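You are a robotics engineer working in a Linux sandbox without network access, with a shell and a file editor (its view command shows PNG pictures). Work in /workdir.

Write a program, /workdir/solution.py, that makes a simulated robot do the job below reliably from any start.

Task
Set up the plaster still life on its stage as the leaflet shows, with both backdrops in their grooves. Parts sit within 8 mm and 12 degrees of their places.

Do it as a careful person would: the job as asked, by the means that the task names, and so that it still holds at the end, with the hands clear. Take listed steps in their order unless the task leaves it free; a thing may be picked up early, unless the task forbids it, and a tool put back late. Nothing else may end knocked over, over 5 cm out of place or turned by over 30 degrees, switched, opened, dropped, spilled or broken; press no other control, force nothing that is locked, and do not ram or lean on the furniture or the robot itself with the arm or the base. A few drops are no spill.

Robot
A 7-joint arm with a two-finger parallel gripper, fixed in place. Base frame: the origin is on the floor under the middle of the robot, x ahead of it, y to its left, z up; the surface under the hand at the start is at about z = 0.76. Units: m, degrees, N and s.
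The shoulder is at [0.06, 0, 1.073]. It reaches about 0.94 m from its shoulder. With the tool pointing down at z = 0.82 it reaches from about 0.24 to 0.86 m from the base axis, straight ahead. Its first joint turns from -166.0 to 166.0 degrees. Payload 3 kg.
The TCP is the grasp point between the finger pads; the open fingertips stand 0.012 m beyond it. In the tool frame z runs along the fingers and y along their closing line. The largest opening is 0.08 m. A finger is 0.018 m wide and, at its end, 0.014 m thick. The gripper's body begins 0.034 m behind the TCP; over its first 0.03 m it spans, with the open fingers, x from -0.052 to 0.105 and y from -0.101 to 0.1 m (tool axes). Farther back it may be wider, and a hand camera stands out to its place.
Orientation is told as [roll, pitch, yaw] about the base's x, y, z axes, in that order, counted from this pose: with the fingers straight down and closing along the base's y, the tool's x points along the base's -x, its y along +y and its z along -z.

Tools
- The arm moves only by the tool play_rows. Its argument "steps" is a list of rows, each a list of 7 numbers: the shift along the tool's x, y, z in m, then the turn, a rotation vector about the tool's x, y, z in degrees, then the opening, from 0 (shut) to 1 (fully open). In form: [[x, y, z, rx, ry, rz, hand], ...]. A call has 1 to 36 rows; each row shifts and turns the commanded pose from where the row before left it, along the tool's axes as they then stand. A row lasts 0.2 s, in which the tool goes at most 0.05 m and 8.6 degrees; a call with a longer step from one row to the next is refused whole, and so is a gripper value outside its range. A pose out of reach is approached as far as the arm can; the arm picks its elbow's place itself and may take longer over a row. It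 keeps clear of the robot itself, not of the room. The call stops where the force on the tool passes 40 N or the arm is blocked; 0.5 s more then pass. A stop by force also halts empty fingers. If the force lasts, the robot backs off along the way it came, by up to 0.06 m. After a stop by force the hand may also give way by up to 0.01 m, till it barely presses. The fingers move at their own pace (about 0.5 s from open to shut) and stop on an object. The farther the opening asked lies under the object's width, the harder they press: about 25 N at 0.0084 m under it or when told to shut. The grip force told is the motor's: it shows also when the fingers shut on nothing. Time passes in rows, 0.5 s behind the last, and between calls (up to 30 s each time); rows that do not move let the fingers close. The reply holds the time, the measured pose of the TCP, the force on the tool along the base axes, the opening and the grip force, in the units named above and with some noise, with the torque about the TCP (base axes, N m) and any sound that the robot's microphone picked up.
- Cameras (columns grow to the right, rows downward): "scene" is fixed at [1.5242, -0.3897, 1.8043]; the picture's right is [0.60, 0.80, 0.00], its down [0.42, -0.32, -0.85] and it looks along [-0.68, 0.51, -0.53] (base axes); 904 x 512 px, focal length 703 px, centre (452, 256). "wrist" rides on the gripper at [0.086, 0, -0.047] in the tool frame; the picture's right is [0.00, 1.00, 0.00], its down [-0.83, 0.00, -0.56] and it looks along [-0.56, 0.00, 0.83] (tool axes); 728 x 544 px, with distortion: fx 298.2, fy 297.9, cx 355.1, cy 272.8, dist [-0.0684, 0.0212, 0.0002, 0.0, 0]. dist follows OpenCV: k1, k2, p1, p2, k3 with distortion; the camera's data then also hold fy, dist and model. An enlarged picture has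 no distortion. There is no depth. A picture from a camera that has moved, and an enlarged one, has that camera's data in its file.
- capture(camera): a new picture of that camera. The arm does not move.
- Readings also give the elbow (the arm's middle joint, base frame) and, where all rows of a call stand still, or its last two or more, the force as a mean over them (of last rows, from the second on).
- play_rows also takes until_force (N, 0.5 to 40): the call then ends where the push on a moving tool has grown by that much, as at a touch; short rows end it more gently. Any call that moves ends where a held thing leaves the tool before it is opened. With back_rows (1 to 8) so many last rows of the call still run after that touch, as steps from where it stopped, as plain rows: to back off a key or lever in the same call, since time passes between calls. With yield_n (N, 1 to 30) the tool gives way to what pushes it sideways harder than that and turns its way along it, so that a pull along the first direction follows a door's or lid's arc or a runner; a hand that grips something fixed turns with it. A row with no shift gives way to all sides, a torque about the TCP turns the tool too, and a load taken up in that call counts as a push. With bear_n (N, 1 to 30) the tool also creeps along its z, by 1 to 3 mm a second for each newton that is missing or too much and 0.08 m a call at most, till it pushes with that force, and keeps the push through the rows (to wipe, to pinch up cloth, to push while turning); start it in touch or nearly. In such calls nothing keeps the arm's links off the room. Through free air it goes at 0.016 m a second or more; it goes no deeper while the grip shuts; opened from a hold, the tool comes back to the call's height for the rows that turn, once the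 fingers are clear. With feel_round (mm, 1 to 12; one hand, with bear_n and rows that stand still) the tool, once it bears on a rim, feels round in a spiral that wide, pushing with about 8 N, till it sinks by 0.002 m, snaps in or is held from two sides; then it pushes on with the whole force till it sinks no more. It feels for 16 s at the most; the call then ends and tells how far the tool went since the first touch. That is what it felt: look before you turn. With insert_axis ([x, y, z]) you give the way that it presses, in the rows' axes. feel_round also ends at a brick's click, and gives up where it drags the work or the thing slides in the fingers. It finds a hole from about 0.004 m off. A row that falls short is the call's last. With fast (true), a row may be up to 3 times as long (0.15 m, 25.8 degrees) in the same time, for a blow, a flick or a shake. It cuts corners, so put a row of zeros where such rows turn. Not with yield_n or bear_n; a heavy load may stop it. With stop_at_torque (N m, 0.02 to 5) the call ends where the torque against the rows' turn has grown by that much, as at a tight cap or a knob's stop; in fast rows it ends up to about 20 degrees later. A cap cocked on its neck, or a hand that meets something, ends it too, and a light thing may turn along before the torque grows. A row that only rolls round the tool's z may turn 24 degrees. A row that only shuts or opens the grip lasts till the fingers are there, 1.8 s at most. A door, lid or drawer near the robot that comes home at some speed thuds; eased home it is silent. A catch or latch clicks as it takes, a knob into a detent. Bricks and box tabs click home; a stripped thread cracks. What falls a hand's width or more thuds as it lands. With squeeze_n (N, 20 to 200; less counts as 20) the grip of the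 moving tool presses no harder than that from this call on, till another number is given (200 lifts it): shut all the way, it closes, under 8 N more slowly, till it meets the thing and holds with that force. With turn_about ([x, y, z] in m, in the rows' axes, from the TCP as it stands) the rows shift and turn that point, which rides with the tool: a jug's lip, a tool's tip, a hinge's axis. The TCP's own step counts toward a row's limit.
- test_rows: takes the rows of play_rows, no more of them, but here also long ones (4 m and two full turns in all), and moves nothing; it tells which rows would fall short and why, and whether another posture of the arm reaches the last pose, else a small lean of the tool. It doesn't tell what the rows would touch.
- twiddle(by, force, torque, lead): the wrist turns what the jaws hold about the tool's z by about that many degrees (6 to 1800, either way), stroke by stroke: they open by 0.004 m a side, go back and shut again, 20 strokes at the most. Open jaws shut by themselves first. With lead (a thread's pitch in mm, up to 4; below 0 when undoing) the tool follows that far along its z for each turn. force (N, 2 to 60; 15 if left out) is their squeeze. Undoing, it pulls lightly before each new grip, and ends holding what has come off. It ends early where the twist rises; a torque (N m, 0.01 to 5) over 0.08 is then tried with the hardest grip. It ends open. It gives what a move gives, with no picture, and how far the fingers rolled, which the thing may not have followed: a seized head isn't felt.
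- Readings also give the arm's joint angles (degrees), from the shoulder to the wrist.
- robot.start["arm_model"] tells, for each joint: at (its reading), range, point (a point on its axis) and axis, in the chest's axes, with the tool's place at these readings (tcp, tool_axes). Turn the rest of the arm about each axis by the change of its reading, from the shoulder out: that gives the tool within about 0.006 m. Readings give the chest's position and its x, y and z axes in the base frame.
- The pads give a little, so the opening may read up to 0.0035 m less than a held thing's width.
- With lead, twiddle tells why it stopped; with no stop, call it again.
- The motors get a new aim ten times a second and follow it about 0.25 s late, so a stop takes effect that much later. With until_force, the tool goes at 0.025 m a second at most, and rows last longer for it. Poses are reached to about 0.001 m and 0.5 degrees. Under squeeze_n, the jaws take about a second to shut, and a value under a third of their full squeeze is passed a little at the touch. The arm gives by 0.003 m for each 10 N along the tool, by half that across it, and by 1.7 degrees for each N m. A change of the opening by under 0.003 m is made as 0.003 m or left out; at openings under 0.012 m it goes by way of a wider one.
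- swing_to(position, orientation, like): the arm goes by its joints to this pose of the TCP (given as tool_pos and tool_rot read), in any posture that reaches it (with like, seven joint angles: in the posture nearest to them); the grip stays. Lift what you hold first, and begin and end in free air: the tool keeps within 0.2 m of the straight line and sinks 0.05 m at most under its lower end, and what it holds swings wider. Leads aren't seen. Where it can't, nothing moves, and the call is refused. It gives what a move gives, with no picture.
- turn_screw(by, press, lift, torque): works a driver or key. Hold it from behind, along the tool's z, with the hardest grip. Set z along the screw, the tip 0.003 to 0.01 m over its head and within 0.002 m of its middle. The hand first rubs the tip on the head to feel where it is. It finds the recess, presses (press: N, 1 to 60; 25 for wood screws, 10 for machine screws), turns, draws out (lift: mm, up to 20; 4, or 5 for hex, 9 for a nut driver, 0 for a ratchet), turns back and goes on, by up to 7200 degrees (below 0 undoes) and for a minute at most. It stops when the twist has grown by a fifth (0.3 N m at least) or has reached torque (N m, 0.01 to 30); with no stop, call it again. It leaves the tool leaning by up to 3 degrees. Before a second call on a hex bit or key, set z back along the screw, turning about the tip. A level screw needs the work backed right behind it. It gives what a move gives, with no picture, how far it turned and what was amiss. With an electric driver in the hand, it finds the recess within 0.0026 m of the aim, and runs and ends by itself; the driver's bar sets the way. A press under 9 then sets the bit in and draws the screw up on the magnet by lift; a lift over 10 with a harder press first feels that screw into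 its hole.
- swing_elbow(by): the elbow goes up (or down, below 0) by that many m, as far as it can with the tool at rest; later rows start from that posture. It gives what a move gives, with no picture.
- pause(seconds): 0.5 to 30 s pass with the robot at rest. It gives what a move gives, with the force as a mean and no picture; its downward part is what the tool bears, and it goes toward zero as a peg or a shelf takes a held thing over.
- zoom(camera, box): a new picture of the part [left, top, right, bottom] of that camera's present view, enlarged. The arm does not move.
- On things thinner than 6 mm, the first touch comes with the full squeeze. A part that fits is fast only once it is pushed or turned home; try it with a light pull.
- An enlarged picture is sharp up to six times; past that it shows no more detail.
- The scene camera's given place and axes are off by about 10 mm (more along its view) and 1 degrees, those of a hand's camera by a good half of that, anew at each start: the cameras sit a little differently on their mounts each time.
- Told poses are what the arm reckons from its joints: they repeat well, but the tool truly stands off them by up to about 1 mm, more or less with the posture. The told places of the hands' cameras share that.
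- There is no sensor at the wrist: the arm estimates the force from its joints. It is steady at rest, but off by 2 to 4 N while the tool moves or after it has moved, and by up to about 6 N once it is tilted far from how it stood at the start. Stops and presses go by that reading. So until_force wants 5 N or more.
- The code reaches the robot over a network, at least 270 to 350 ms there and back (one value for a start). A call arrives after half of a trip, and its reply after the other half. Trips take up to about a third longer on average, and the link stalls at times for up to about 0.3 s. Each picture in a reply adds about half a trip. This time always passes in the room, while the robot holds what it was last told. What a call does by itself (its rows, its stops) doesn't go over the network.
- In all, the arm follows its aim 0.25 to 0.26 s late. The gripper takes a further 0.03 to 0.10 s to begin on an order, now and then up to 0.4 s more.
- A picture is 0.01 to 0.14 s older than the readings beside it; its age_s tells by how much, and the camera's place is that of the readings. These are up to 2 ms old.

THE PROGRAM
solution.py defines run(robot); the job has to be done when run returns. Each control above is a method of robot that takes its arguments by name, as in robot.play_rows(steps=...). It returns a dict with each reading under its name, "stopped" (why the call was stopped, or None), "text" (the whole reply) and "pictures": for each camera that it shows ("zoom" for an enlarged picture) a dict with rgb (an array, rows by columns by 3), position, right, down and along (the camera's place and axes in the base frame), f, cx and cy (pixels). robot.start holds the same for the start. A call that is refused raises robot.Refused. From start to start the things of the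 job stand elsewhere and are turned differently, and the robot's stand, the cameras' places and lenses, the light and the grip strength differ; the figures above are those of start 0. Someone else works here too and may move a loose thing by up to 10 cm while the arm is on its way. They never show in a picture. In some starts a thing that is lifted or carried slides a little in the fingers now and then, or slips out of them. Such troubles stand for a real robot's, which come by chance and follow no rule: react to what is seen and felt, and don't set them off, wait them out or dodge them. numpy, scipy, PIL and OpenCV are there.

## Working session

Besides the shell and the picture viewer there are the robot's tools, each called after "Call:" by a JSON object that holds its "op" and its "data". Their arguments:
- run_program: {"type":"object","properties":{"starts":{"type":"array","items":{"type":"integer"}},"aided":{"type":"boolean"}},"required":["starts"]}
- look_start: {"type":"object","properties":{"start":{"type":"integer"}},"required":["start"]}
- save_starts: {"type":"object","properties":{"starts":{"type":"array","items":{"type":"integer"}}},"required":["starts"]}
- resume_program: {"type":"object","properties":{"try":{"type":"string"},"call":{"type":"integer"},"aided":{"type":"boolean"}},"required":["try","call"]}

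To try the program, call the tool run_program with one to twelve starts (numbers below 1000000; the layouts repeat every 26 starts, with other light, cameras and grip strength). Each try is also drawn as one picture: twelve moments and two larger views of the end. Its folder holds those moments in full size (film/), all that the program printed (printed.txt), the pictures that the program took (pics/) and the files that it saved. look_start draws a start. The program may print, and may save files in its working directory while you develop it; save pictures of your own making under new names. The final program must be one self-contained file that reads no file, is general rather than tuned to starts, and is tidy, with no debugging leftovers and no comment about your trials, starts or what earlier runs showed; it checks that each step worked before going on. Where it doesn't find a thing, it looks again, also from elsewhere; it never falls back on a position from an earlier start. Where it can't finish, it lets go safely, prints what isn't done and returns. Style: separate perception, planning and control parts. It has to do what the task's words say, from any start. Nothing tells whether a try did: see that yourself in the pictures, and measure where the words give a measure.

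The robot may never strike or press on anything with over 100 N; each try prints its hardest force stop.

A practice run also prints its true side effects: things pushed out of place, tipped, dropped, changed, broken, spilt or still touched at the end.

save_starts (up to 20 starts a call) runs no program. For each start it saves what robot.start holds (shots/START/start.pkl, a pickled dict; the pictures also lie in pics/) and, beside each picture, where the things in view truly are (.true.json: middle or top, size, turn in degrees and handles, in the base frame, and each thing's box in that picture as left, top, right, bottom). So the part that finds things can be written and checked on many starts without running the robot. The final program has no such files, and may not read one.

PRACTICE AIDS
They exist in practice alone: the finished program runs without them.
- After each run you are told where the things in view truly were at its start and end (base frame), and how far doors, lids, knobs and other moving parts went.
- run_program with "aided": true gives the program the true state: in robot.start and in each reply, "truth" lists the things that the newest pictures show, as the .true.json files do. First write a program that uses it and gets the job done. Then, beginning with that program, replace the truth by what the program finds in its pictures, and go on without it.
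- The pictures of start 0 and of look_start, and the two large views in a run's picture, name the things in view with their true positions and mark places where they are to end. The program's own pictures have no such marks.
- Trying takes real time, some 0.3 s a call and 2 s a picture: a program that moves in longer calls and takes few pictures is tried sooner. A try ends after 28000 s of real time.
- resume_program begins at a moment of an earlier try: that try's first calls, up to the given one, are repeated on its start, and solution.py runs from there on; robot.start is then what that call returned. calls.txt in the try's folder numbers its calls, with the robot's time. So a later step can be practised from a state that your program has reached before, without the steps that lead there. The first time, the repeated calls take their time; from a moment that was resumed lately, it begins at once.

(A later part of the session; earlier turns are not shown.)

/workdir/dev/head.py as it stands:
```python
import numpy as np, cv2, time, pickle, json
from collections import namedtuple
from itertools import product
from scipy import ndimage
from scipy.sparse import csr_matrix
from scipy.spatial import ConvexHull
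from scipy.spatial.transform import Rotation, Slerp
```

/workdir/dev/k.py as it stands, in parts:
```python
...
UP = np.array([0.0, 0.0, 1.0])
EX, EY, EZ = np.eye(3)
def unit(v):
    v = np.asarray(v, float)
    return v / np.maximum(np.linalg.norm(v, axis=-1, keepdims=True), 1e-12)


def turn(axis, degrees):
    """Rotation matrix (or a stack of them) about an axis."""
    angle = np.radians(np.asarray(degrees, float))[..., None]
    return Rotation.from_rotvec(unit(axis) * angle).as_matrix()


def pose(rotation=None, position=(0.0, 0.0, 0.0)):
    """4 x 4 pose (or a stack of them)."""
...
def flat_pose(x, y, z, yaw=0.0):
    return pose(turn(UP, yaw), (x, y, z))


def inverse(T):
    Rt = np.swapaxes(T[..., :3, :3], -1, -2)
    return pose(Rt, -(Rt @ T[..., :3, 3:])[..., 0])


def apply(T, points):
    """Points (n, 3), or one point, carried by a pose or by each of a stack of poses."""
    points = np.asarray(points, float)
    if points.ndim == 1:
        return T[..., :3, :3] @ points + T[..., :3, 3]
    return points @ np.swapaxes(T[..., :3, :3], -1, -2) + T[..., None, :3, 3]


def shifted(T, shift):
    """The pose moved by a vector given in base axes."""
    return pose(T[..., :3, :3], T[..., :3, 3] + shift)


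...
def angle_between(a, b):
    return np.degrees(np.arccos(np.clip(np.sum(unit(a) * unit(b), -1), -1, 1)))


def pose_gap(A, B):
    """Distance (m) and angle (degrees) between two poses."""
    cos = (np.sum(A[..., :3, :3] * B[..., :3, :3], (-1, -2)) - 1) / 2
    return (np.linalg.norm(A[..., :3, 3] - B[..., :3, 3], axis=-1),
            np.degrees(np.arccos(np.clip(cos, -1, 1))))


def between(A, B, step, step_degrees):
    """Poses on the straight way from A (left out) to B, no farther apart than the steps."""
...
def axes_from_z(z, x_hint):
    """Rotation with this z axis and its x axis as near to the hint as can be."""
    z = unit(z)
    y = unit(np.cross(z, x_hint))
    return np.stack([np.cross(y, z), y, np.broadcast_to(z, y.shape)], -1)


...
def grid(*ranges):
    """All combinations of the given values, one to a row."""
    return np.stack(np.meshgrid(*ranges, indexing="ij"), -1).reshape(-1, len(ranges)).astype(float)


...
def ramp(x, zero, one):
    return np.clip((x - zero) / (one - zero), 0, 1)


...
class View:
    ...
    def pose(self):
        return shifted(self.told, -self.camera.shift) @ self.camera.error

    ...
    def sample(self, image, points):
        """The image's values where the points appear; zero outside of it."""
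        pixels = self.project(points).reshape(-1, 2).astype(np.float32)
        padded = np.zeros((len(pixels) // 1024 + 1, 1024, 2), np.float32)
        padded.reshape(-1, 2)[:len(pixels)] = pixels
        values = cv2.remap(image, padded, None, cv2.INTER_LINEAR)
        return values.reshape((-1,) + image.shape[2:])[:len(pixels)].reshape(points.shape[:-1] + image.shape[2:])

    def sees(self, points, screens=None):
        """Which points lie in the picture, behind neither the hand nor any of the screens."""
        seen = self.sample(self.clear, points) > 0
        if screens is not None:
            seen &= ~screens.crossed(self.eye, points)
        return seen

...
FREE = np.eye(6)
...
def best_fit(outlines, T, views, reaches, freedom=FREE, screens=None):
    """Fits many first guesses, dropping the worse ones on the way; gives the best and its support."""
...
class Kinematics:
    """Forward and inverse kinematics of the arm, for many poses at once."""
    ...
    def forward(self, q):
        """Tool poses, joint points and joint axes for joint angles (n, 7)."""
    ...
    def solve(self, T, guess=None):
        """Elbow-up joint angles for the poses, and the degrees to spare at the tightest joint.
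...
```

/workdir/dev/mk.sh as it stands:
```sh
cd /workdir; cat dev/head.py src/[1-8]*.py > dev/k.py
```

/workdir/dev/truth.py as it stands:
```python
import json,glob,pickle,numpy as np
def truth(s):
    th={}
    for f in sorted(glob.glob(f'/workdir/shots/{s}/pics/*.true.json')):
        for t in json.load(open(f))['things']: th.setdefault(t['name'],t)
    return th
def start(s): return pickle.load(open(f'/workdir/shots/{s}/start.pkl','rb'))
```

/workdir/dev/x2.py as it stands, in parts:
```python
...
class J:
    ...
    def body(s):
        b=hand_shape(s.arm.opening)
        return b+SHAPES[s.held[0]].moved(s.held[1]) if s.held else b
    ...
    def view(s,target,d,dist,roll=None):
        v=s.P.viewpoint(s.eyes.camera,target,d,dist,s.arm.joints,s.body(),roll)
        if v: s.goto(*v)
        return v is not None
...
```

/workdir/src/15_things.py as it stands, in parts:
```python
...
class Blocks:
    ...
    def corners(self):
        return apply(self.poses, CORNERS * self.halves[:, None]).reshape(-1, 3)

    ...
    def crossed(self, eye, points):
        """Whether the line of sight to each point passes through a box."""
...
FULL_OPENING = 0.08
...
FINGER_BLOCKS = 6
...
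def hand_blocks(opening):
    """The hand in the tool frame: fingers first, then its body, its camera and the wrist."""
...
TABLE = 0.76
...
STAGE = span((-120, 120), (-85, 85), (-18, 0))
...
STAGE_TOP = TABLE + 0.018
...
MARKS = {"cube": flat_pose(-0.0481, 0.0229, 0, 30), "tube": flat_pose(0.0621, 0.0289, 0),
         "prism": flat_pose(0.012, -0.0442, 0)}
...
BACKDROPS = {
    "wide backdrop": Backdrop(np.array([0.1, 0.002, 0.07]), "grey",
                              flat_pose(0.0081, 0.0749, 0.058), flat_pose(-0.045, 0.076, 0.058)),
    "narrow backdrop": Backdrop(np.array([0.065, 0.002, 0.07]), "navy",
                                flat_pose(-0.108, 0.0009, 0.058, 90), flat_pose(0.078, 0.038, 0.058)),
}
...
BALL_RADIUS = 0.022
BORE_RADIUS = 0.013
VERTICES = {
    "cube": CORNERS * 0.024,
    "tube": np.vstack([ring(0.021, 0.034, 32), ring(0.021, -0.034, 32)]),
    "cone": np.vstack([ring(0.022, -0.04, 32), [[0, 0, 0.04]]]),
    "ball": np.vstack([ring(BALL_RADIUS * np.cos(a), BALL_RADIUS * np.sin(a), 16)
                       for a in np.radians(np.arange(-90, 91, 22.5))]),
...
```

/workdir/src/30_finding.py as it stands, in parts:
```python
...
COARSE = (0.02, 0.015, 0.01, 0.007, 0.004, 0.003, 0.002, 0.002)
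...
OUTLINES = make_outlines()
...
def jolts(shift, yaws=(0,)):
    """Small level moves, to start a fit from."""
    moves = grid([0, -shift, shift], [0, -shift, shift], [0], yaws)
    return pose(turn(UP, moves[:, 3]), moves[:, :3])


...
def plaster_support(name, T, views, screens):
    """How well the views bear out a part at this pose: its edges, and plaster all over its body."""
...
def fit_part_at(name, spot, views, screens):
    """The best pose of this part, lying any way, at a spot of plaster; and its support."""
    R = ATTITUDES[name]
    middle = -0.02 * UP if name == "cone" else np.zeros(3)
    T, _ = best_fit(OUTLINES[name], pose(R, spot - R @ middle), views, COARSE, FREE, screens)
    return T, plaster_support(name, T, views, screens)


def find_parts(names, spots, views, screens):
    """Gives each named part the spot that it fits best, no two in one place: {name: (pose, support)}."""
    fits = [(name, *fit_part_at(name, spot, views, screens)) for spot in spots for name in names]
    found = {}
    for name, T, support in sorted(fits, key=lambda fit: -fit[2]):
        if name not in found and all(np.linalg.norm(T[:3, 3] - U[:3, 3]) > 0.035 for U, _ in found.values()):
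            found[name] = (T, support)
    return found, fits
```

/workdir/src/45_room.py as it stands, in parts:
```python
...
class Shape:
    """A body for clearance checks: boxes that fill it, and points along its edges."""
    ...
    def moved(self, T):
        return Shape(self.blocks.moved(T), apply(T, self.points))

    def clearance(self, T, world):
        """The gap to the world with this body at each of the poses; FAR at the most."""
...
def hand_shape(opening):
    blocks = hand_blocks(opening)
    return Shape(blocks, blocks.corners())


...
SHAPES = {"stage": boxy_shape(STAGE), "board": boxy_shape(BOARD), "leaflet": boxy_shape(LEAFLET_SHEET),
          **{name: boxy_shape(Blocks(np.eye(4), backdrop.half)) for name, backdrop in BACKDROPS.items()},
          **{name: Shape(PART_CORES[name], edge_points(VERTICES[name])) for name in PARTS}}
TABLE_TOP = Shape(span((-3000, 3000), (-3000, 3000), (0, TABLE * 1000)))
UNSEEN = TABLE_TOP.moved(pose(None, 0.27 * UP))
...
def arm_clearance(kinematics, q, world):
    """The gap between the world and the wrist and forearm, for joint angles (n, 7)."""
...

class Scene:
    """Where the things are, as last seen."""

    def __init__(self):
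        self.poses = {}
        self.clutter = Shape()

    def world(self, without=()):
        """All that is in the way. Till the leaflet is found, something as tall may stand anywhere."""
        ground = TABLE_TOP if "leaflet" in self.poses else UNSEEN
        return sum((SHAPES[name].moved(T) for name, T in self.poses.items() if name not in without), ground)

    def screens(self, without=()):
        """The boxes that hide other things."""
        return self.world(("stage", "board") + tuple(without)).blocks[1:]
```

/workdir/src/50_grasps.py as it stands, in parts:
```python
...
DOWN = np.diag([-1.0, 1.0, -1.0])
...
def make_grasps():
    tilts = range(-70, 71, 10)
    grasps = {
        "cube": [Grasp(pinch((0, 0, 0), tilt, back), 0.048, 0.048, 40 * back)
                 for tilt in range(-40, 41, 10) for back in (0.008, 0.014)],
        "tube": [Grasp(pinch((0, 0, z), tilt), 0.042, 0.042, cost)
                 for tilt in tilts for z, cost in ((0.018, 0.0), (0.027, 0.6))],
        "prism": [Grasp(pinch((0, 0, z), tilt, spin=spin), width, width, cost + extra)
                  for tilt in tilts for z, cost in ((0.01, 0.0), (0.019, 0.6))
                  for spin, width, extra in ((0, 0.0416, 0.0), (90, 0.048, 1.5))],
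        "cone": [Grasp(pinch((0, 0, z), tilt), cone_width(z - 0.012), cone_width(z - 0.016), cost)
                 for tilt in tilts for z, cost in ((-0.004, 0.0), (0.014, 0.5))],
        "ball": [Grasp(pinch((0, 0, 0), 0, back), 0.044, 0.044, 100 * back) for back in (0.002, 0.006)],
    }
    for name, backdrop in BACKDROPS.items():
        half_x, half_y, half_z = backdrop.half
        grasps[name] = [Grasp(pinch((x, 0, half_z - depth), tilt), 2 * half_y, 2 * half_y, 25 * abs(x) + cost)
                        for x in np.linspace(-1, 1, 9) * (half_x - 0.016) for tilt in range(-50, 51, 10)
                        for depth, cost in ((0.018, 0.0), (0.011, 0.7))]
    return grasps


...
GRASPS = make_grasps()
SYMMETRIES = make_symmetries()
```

```bash
cd /workdir && python3 - <<'EOF'
p='src/15_things.py'; s=open(p).read()
s+='''
# Where each thing belongs in the stage's frame, in the order of the leaflet's steps.
PLACES = {
    **{name: backdrop.on_stage for name, backdrop in BACKDROPS.items()},
    "cube": shifted(MARKS["cube"], 0.024 * UP),
    "tube": shifted(MARKS["tube"], 0.034 * UP),
    "cone": shifted(MARKS["cube"], 0.088 * UP),
    "ball": shifted(MARKS["tube"], (0.068 + np.sqrt(BALL_RADIUS ** 2 - BORE_RADIUS ** 2)) * UP),
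    "prism": shifted(MARKS["prism"], 0.026 * UP),
}
RESTS_ON = {"cone": "cube", "ball": "tube"}
'''
open(p,'w').write(s)

p='src/30_finding.py'; s=open(p).read()
a=s.index('def find_parts(')
s=s[:a]+'''def find_parts(names, spots, views, screens):
    """Gives each named part the spot that it fits best, no two in one place: {name: (pose, support)}."""
    fits = [(name, *fit_part_at(name, spot, views, screens)) for spot in spots for name in names]
    found = {}
    for name, T, support in sorted(fits, key=lambda fit: -fit[2]):
        if name not in found and all(np.linalg.norm(T[:3, 3] - U[:3, 3]) > 0.035 for U, _ in found.values()):
            found[name] = (T, support)
    return found


def follow_part(name, T, views, screens, freedom=FREE):
    """Fits a part that should be near this pose; gives its pose and support."""
    T, _ = best_fit(OUTLINES[name], shifted(T, jolts(0.006)[:, :3, 3]), views, COARSE[3:] + (0.0015,), freedom, screens)
    return T, plaster_support(name, T, views, screens)


def follow_held_part(name, held, view):
    """Fits a part between the fingers, where it may have slid or swung; gives it in the tool frame."""
    tool = view.tool_then
    x, y, z = tool[:3, :3].T
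    freedom = np.array([[*x, 0, 0, 0], [*z, 0, 0, 0], [0, 0, 0, *y], [*(0.2 * y), 0, 0, 0]])
    swings = tool @ pose(turn(EY, [0, -12, 12, -28, 28])) @ held
    guesses = np.concatenate([shifted(swings, -drop * UP) for drop in (0, 0.006, 0.013)])
    T, support = best_fit(OUTLINES[name], guesses, [view], COARSE[3:] + (0.0015,), freedom)
    return inverse(tool) @ T, support


def shows_cloth(view, points):
    """Whether the view shows the table's cloth at each of the points."""
    red, green, blue = np.log(view.sample(cv2.GaussianBlur(view.rgb, (0, 0), view.f / 130), points) + 6.0).T
    return view.sees(points) & (green - blue > 0.45) & (red - green > 0.1) & (red - green < 0.8)
'''
open(p,'w').write(s)

p='src/45_room.py'; s=open(p).read()
a=s.index('class Scene:')
s=s[:a]+'''Held = namedtuple("Held", "name pose")
TABLE_CELLS = grid(np.arange(-1.1, 1.1, 0.02), np.arange(-1.1, 1.1, 0.02), [TABLE])


class Scene:
    """Where the things are, as last seen, and where the table has shown bare."""

    def __init__(self):
        self.poses = {}
        self.held = None
        self.bare = np.zeros(len(TABLE_CELLS), bool)

    def world(self, without=()):
        """All that is in the way. Till the leaflet is found, something as tall may stand anywhere."""
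        ground = TABLE_TOP if "leaflet" in self.poses else UNSEEN
        return sum((SHAPES[name].moved(T) for name, T in self.poses.items() if name not in without), ground)

    def screens(self, without=()):
        """The boxes that may hide other things."""
        return self.world(("stage", "board", *without)).blocks[1:]

    def riders(self):
        """The things that stand on the stage."""
        to_stage = inverse(self.poses["stage"])
        return [name for name in PLACES if name in self.poses
                and np.all(np.abs(apply(to_stage, self.poses[name][:3, 3])[:2]) < STAGE.halves[0, :2])]

    def move_stage(self, T):
        shift = T @ inverse(self.poses["stage"])
        self.poses.update({name: shift @ self.poses[name] for name in self.riders()}, stage=T)

    def table_margin(self, points):
        """How far inside the table's edges the points lie."""
        edges = ConvexHull(TABLE_CELLS[self.bare, :2]).equations
        return -(points[..., :2] @ edges[:, :2].T + edges[:, 2]).max(-1)

    def clutter(self):
        """Whatever else may stand on the table: posts where it has never shown bare."""
        cells = TABLE_CELLS[~self.bare]
        cells = cells[self.table_margin(cells) > 0.02]
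        cells = cells[self.world().blocks[1:].distance(cells + 0.015 * UP) > 0.035]
        return Shape(points=[cells + height * UP for height in (0.01, 0.035, 0.06, 0.085)])
'''
open(p,'w').write(s)
EOF
cat > src/55_planner.py <<'EOF'


# ======================================================================================
# Planning: stances, pushes, viewpoints and routes
# ======================================================================================

FINGER_ROOM = 0.007
RELEASE_ROOM = 0.004
LEAST_GAP = 0.0025
LEAST_SPARE = 6.0
STEEPEST_TILT = 68.0
HOVER = 0.06
CRUISE_FLOOR = TABLE + 0.1
CRUISE_GAP = 0.018
EASY_COST = 5.0
CUBE_RUN_UPS = (0.066, 0.08, 0.094)

Stance = namedtuple("Stance", "cost tool joints")
Transfer = namedtuple("Transfer", "cost grasp pick target")
Push = namedtuple("Push", "cost tool joints opening end")
NO_STANCE = Stance(np.inf, None, None)


def way_out(T):
    """Upward, but between the open fingers."""
    y = T[..., :3, 1]
    return unit(UP - y[..., 2:] * y)


def tilt_of(T):
    return angle_between(T[..., :3, 2], -UP)


def misplacement(name, T, goal):
    """How far (m) and how much turned (degrees) a thing is from a goal, or from one that looks the same."""
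    goals = goal @ SYMMETRIES[name]
    distance, angle = pose_gap(T, goals)
    if name in ("tube", "cone"):
        angle = angle_between(T[:3, 2], goals[:, :3, 2])
    return distance[0], 0.0 if name == "ball" else angle.min()


def fingertips_at(rotations, opening, point, inward, floor):
    """Tool poses whose fingertips, no lower than the floor, touch an upright face at a point."""
    tips = apply(pose(rotations), hand_blocks(opening)[[0, FINGER_BLOCKS // 2]].corners())
    depth = tips @ inward
    leading = (depth > depth.max(1, keepdims=True) - 0.001)[..., None]
    position = point - (tips * leading).sum(1) / leading.sum(1)
    position[:, 2] = floor - tips[..., 2].min(1)
    return pose(rotations, position)


class Planner:
    """Chooses what the arm can reach without touching anything that it shouldn't."""

    def __init__(self, kinematics, scene):
        self.kinematics, self.scene = kinematics, scene

    def outward(self, point):
        return unit((point - self.kinematics.shoulder) * [1, 1, 0])

    def surroundings(self, *without):
        return self.scene.world(without), self.scene.clutter()

    def rate(self, T, opening, surroundings, thing):
        """The cost (infinite if impossible) of lowering the hand to each pose at a thing; and the joint angles."""
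        world, clutter = surroundings
        cost, q = np.full(len(T), np.inf), np.zeros((len(T), 7))
        hand = hand_shape(opening)
        k = np.flatnonzero(tilt_of(T) < STEEPEST_TILT)
        k = k[hand.clearance(T[k], world) > LEAST_GAP]
        if not len(k):
            return cost, q
        q[k], spare = self.kinematics.solve(T[k])
        spare = np.minimum(spare, self.kinematics.solve(shifted(T[k], HOVER * UP), q[k])[1])
        way = [shifted(T[k], height * way_out(T[k])) for height in np.linspace(0, HOVER, 4)]
        gap = np.min([hand.clearance(poses, world) for poses in way] + [arm_clearance(self.kinematics, q[k], world)], 0)
        own = np.min([hand.clearance(poses, thing) for poses in way], 0)
        cost[k] = (8 * ramp(gap, 0.014, 0.0) ** 2 + 6 * ramp(spare, 35, 0) ** 2 + (tilt_of(T[k]) / 40) ** 2
                   + 3 * ramp(own, RELEASE_ROOM, 0.0) + 8 * ramp(hand.clearance(T[k], clutter), 0.012, -0.005))
        cost[k[(gap < LEAST_GAP) | (spare < LEAST_SPARE) | (own < 0.0015)]] = np.inf
        return cost, q

    def stance(self, name, T, grasp, room, surroundings, q_now=None):
        """The best of the tool's poses that have this grasp on a thing at T."""
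        tools = T @ SYMMETRIES[name] @ grasp.tool
        cost, q = self.rate(tools, grasp.span + 2 * room, surroundings, SHAPES[name].moved(T))
        k = np.argmin(cost if q_now is None else cost + np.abs(q - q_now).sum(1) / 150)
        return Stance(cost[k], tools[k], q[k])

    def transfer(self, name, source, targets, q_now):
        """The best way to take a thing at the source to one of the targets (pose, cost), or None."""
        around = self.surroundings(name)
        best = Transfer(np.inf, None, None, None)
        for grasp in GRASPS[name]:
            if grasp.cost < best.cost:
                pick = self.stance(name, source, grasp, FINGER_ROOM, around, q_now)
                for target, extra in targets:
                    cost = grasp.cost + pick.cost + extra
                    if cost < best.cost:
                        cost += self.stance(name, target, grasp, RELEASE_ROOM, around).cost
                        best = Transfer(cost, grasp, pick, target) if cost < best.cost else best
        return best if best.grasp else None

    def targets(self, name):
        """Where to set a thing down on the stage, with costs. The cube stops short: it is pushed from there."""
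        goal = self.scene.poses["stage"] @ PLACES[name]
        if name == "cube":
            starts = [goal @ pose(None, -run_up * EY) for run_up in CUBE_RUN_UPS]
            return [(T, 30 * (run_up - CUBE_RUN_UPS[0]) + self.cube_push(T, goal).cost)
                    for T, run_up in zip(starts, CUBE_RUN_UPS)]
        if name in RESTS_ON:
            base = RESTS_ON[name]
            off = self.scene.poses[base][:3, 3] - (self.scene.poses["stage"] @ PLACES[base])[:3, 3]
            goal = shifted(goal, off * [1, 1, 0] * (1.0 if name == "ball" else 0.6))
        return [(goal, 0.0)]

    def rests(self, name, attitudes):
        """Free places on the cast board to set a part down in these attitudes, with costs."""
        board = self.scene.poses["board"]
        spots = apply(board, grid(np.linspace(-0.115, 0.065, 7), [-0.05, -0.025, 0.0], [0]))
        room = self.scene.screens([name]).distance(spots + 0.03 * UP)
        chosen = []
        for k in np.argsort(-np.minimum(room, 0.12) + 0.1 * np.linalg.norm(spots - board[:3, 3], axis=1)):
            if room[k] > 0.045 and all(np.linalg.norm(spots[k] - spots[j]) > 0.055 for j in chosen):
                chosen.append(k)
        return [(pose(R, spots[k] - (VERTICES[name] @ R.T)[:, 2].min() * UP), 0.0)
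                for k in chosen[:3] for R in attitudes]

    def push(self, name, T, touches, way, opening, standoff):
        """The best of the touching poses from which to push a thing at T along the way."""
        around = self.surroundings(name)
        starts, ends = shifted(touches, -standoff * unit(way)), shifted(touches, way)
        cost, q = self.rate(starts, opening, around, SHAPES[name].moved(T))
        cost += self.rate(ends, opening, around, SHAPES[name].moved(shifted(T, way + standoff * unit(way))))[0]
        k = np.argmin(cost)
        return Push(cost[k] / 2, starts[k], q[k], opening, ends[k])

    def cube_push(self, T, goal):
        """Pushing the cube to the goal by its front, with the flat back of an open finger."""
        normal = goal[:3, 1]
        way = (goal[:3, 3] - T[:3, 3]) * [1, 1, 0]
        tilts = goal[:3, :3] @ turn(EY, np.arange(-40, 41, 10))
        rotations = np.concatenate([tilts @ DOWN, tilts @ DOWN @ turn(UP, 180)])
        touches = fingertips_at(rotations, FULL_OPENING, T[:3, 3] - 0.024 * normal, normal, STAGE_TOP + 0.034)
        return self.push("cube", T, touches, way, FULL_OPENING, 0.007)

    def is_easy(self, names):
        """Whether the arm can set all these things on the stage with ease, one after the other."""
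        trial = Planner(self.kinematics, deepcopy(self.scene))
        for name in names:
            around, targets = trial.surroundings(name), trial.targets(name)
            if not any(extra < EASY_COST and trial.stance(name, T, grasp, RELEASE_ROOM, around).cost < EASY_COST
                       for T, extra in targets for grasp in GRASPS[name]):
                return False
            trial.scene.poses[name] = trial.scene.poses["stage"] @ PLACES[name]
        return True

    def stage_wish(self, names):
        """How the stage should be shifted toward the robot for setting these things on it; None if not at all."""
        stage = self.scene.poses["stage"]
        trial = Planner(self.kinematics, deepcopy(self.scene))
        trial.scene.bare[:] = True
        trial.scene.poses = {name: self.scene.poses[name] for name in ["stage", "leaflet"] + self.scene.riders()}
        for nearer in np.arange(0, 0.15, 0.012):
            shift = -nearer * self.outward(stage[:3, 3])
            trial.scene.move_stage(shifted(stage, shift))
            if trial.is_easy(names):
                return shift * (1 + 0.004 / nearer) if nearer else None
        return None

    def stage_push(self, wish):
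        """A push on the stage's side, through its middle, that shifts it as near to the wish as can be."""
        stage = self.scene.poses["stage"]
        outward = self.outward(stage[:3, 3])
        world, clutter = self.surroundings("stage", *self.scene.riders())
        others = Shape(world.blocks[1:], np.vstack([world.points, clutter.points]))
        least_gap = min(0.004, SHAPES["stage"].clearance(stage[None], others)[0] - 0.001)
        leans = turn(np.cross(outward, UP), np.arange(0, 61, 15))
        rotations = np.concatenate([lean @ turn(UP, np.arange(0, 360, 20)) @ DOWN for lean in leans])
        best = Push(np.inf, None, None, 0.0, None)
        for side, slant in grid(np.arange(4) * 90, [-22, -11, 0, 11, 22]):
            normal, direction = (stage[:3, :3] @ turn(UP, side + angle) @ EX for angle in (0, slant))
            lengths = np.linspace(1, 0.3, 5) * min(0.05, 0.8 * (wish @ outward) / min(direction @ outward, -1e-6))
            ends = shifted(stage, lengths[:, None] * direction)
            fine = ((SHAPES["stage"].clearance(ends, others) > least_gap)
                    & (self.scene.table_margin(ends[:, :3, 3]) > 0.07))
            if direction @ outward > -0.3 or not fine.any():
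                continue
            way = lengths[fine][0] * direction
            point = stage[:3, 3] - direction * STAGE.halves[0, int(side) // 90 % 2] / (direction @ normal)
            push = self.push("stage", stage, fingertips_at(rotations, 0.0, point, normal, TABLE + 0.006), way, 0.0, 0.014)
            cost = push.cost + 200 * (np.linalg.norm(wish - way) - way @ -outward)
            best = push._replace(cost=cost) if cost < best.cost else best
        return best

    def viewpoint(self, camera, points, direction, distance, q_now, body, roll=None):
        """A stance whose camera looks at the points from about that direction."""
        target, world, screens = points.mean(0), self.scene.world(), self.scene.screens()
        points = points[screens.distance(points) > 0]
        poses, costs = [], []
        for lean, farther in grid([0, 0.3, 0.7], [0, 0.06, 0.14]):
            sight = unit(unit(direction) + lean * self.outward(target))
            eye = target - (distance + farther) * sight
            hidden = screens.crossed(eye, points).sum() / max(len(points), 1)
            for pitch in (0, -12, -22):
                axes = turn(sight, np.arange(0, 360, 15)) @ axes_from_z(sight, [0.6, 0.8, 0]) @ turn(EX, pitch)
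                poses.append(pose(axes, eye) @ inverse(camera.mount))
                costs.append(np.full(len(axes), 600 * lean + 1500 * farther - pitch + 300 * hidden))
        T = np.concatenate(poses)
        q, spare = self.kinematics.solve(T)
        cost = np.concatenate(costs) + np.abs(q - q_now) @ [1, 1, 1, 1, 1, 1, 0.5]
        if roll is not None:
            cost += 3 * np.abs(q[:, 6] - roll)
        free = ((spare > 12) & (tilt_of(T) < STEEPEST_TILT) & (body.clearance(T, world) > 0.025)
                & (arm_clearance(self.kinematics, q, world) > 0.02)
                & (apply(T, body.points)[..., 2].min(1) > CRUISE_FLOOR))
        k = np.argmin(np.where(free, cost, np.inf))
        return Stance(cost[k], T[k], q[k]) if free[k] else NO_STANCE

    def route(self, start, q_start, goal, q_goal, body):
        """The legs (up, across, down) of a free way for the body between two poses, or None."""
        world = self.scene.world()
        share = np.linspace(0, 1, 40)[:, None]
        joints = q_start + share * (q_goal - q_start)
        direct = pose(self.kinematics.forward(joints)[0][:, :3, :3], (1 - share) * start[:3, 3] + share * goal[:3, 3])
        direct[0], direct[-1] = start, goal
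        choices = grid(np.arange(0, 0.26, 0.02), [0, 0.04, 0.1, -0.04], [0, 0.3])
        choices = choices[np.argsort(np.abs(choices) @ [1, 0.7, 0.05])]
        if pose_gap(start, goal)[1] < 20 and np.linalg.norm(goal[:2, 3] - start[:2, 3]) < 0.03:
            direct = pose(Slerp([0, 1], Rotation.from_matrix([start[:3, :3], goal[:3, :3]]))(share[:, 0]).as_matrix(),
                          direct[:, :3, 3])
            choices = np.vstack([[-1, 0, 0], choices])
        lowest = apply(direct, body.points)[..., 2].min(1, keepdims=True)
        end_gaps = body.clearance(direct[[0, -1]], world) - 0.003
        end_spare = min(0.0, self.kinematics.solve(direct[[0, -1]], joints[[0, -1]])[1].min() - 3)
        for extra, bow, pull in choices:
            lift = np.maximum(CRUISE_FLOOR + extra - lowest, 0)
            across = shifted(direct, lift * UP - self.outward(direct[:, :3, 3]) * (bow * np.sin(np.pi * share) + pull * lift))
            legs = [between(start, across[0], 0.01, 5), across, between(across[-1], goal, 0.01, 5)]
            path = np.concatenate(legs)
            from_ends = np.linalg.norm((path[:, None, :3, 3] - direct[[0, -1], :3, 3]) * [1, 1, 0], axis=2)
            if np.any(body.clearance(path, world) < np.minimum((end_gaps + 0.25 * from_ends).min(1), CRUISE_GAP)):
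                continue
            guess = np.concatenate([[q_start] * len(legs[0]), joints, [q_goal] * len(legs[2])])
            q, spare = self.kinematics.solve(path, guess)
            if spare.min() >= end_spare and arm_clearance(self.kinematics, q, world).min() > 0:
                return legs
        return None
EOF
python3 - <<'EOF'
p='/workdir/src/50_grasps.py'; s=open(p).read()
s=s.replace('''                        for depth, cost in ((0.018, 0.0), (0.011, 0.7))]
    return grasps
''','''                        for depth, cost in ((0.018, 0.0), (0.011, 0.7))]
    return {name: sorted(each, key=lambda g: g.cost - g.tool[2, 2] * -2) for name, each in grasps.items()}
'''.replace("g.cost - g.tool[2, 2] * -2","g.cost + 4 * g.tool[2, 2]"))
open(p,'w').write(s)
EOF
sed -i 's/^from itertools import product/from copy import deepcopy\nfrom itertools import product/' dev/head.py; sh dev/mk.sh; cat > dev/t_wish.py <<'EOF'
from truth import *; from k import *
import sys
np.set_printoptions(precision=1,suppress=True)
for s in [int(a) for a in sys.argv[1:]] or range(26):
    th=truth(s); K=Kinematics(start(s)); t=th['still-life stage']; S=flat_pose(*t['centre'][:2],STAGE_TOP,t['yaw'])
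    sc=Scene(); sc.poses['stage']=S; sc.poses['leaflet']=flat_pose(-1,-1,.76); sc.bare[:]=True; P=Planner(K,sc); t0=time.time()
    w=P.stage_wish(list(PLACES)); o='%d %s %.0fs'%(s,None if w is None else w*1000,time.time()-t0)
    if w is not None:
        t0=time.time(); p=P.stage_push(w); o+=' push cost %.1f'%p.cost
        if p.tool is not None: o+=' way %s tilt %d q4 %d %.0fs'%((p.end-p.tool)[:3,3]*1000,tilt_of(p.tool),p.joints[3],time.time()-t0)
    print(o,flush=True)
EOF
cd dev; (python3 t_wish.py 0 1 2 3 4 5 7 10 > a.txt &  python3 t_wish.py 13 17 18 19 21 25 > b.txt; wait); cat a.txt b.txt
```

```text
0 None 5s
1 [-24.7 -31.5   0. ] 38s push cost 4.1 way [-54.5 -11.6   0. ] tilt 29 q4 40 3s
2 None 5s
3 None 6s
4 None 5s
5 [-18.2 -21.3   0. ] 9s push cost 6.8 way [ 16.3 -53.3   0. ] tilt 29 q4 48 3s
7 None 5s
10 None 6s
13 None 5s
17 None 4s
18 [-20.9 -34.1   0. ] 40s push cost 7.9 way [ 26.  -58.5   0. ] tilt 29 q4 39 3s
19 [-20.7 -18.9   0. ] 23s push cost 5.1 way [  2.6 -49.2   0. ] tilt 29 q4 48 2s
21 None 4s
25 None 5s
```

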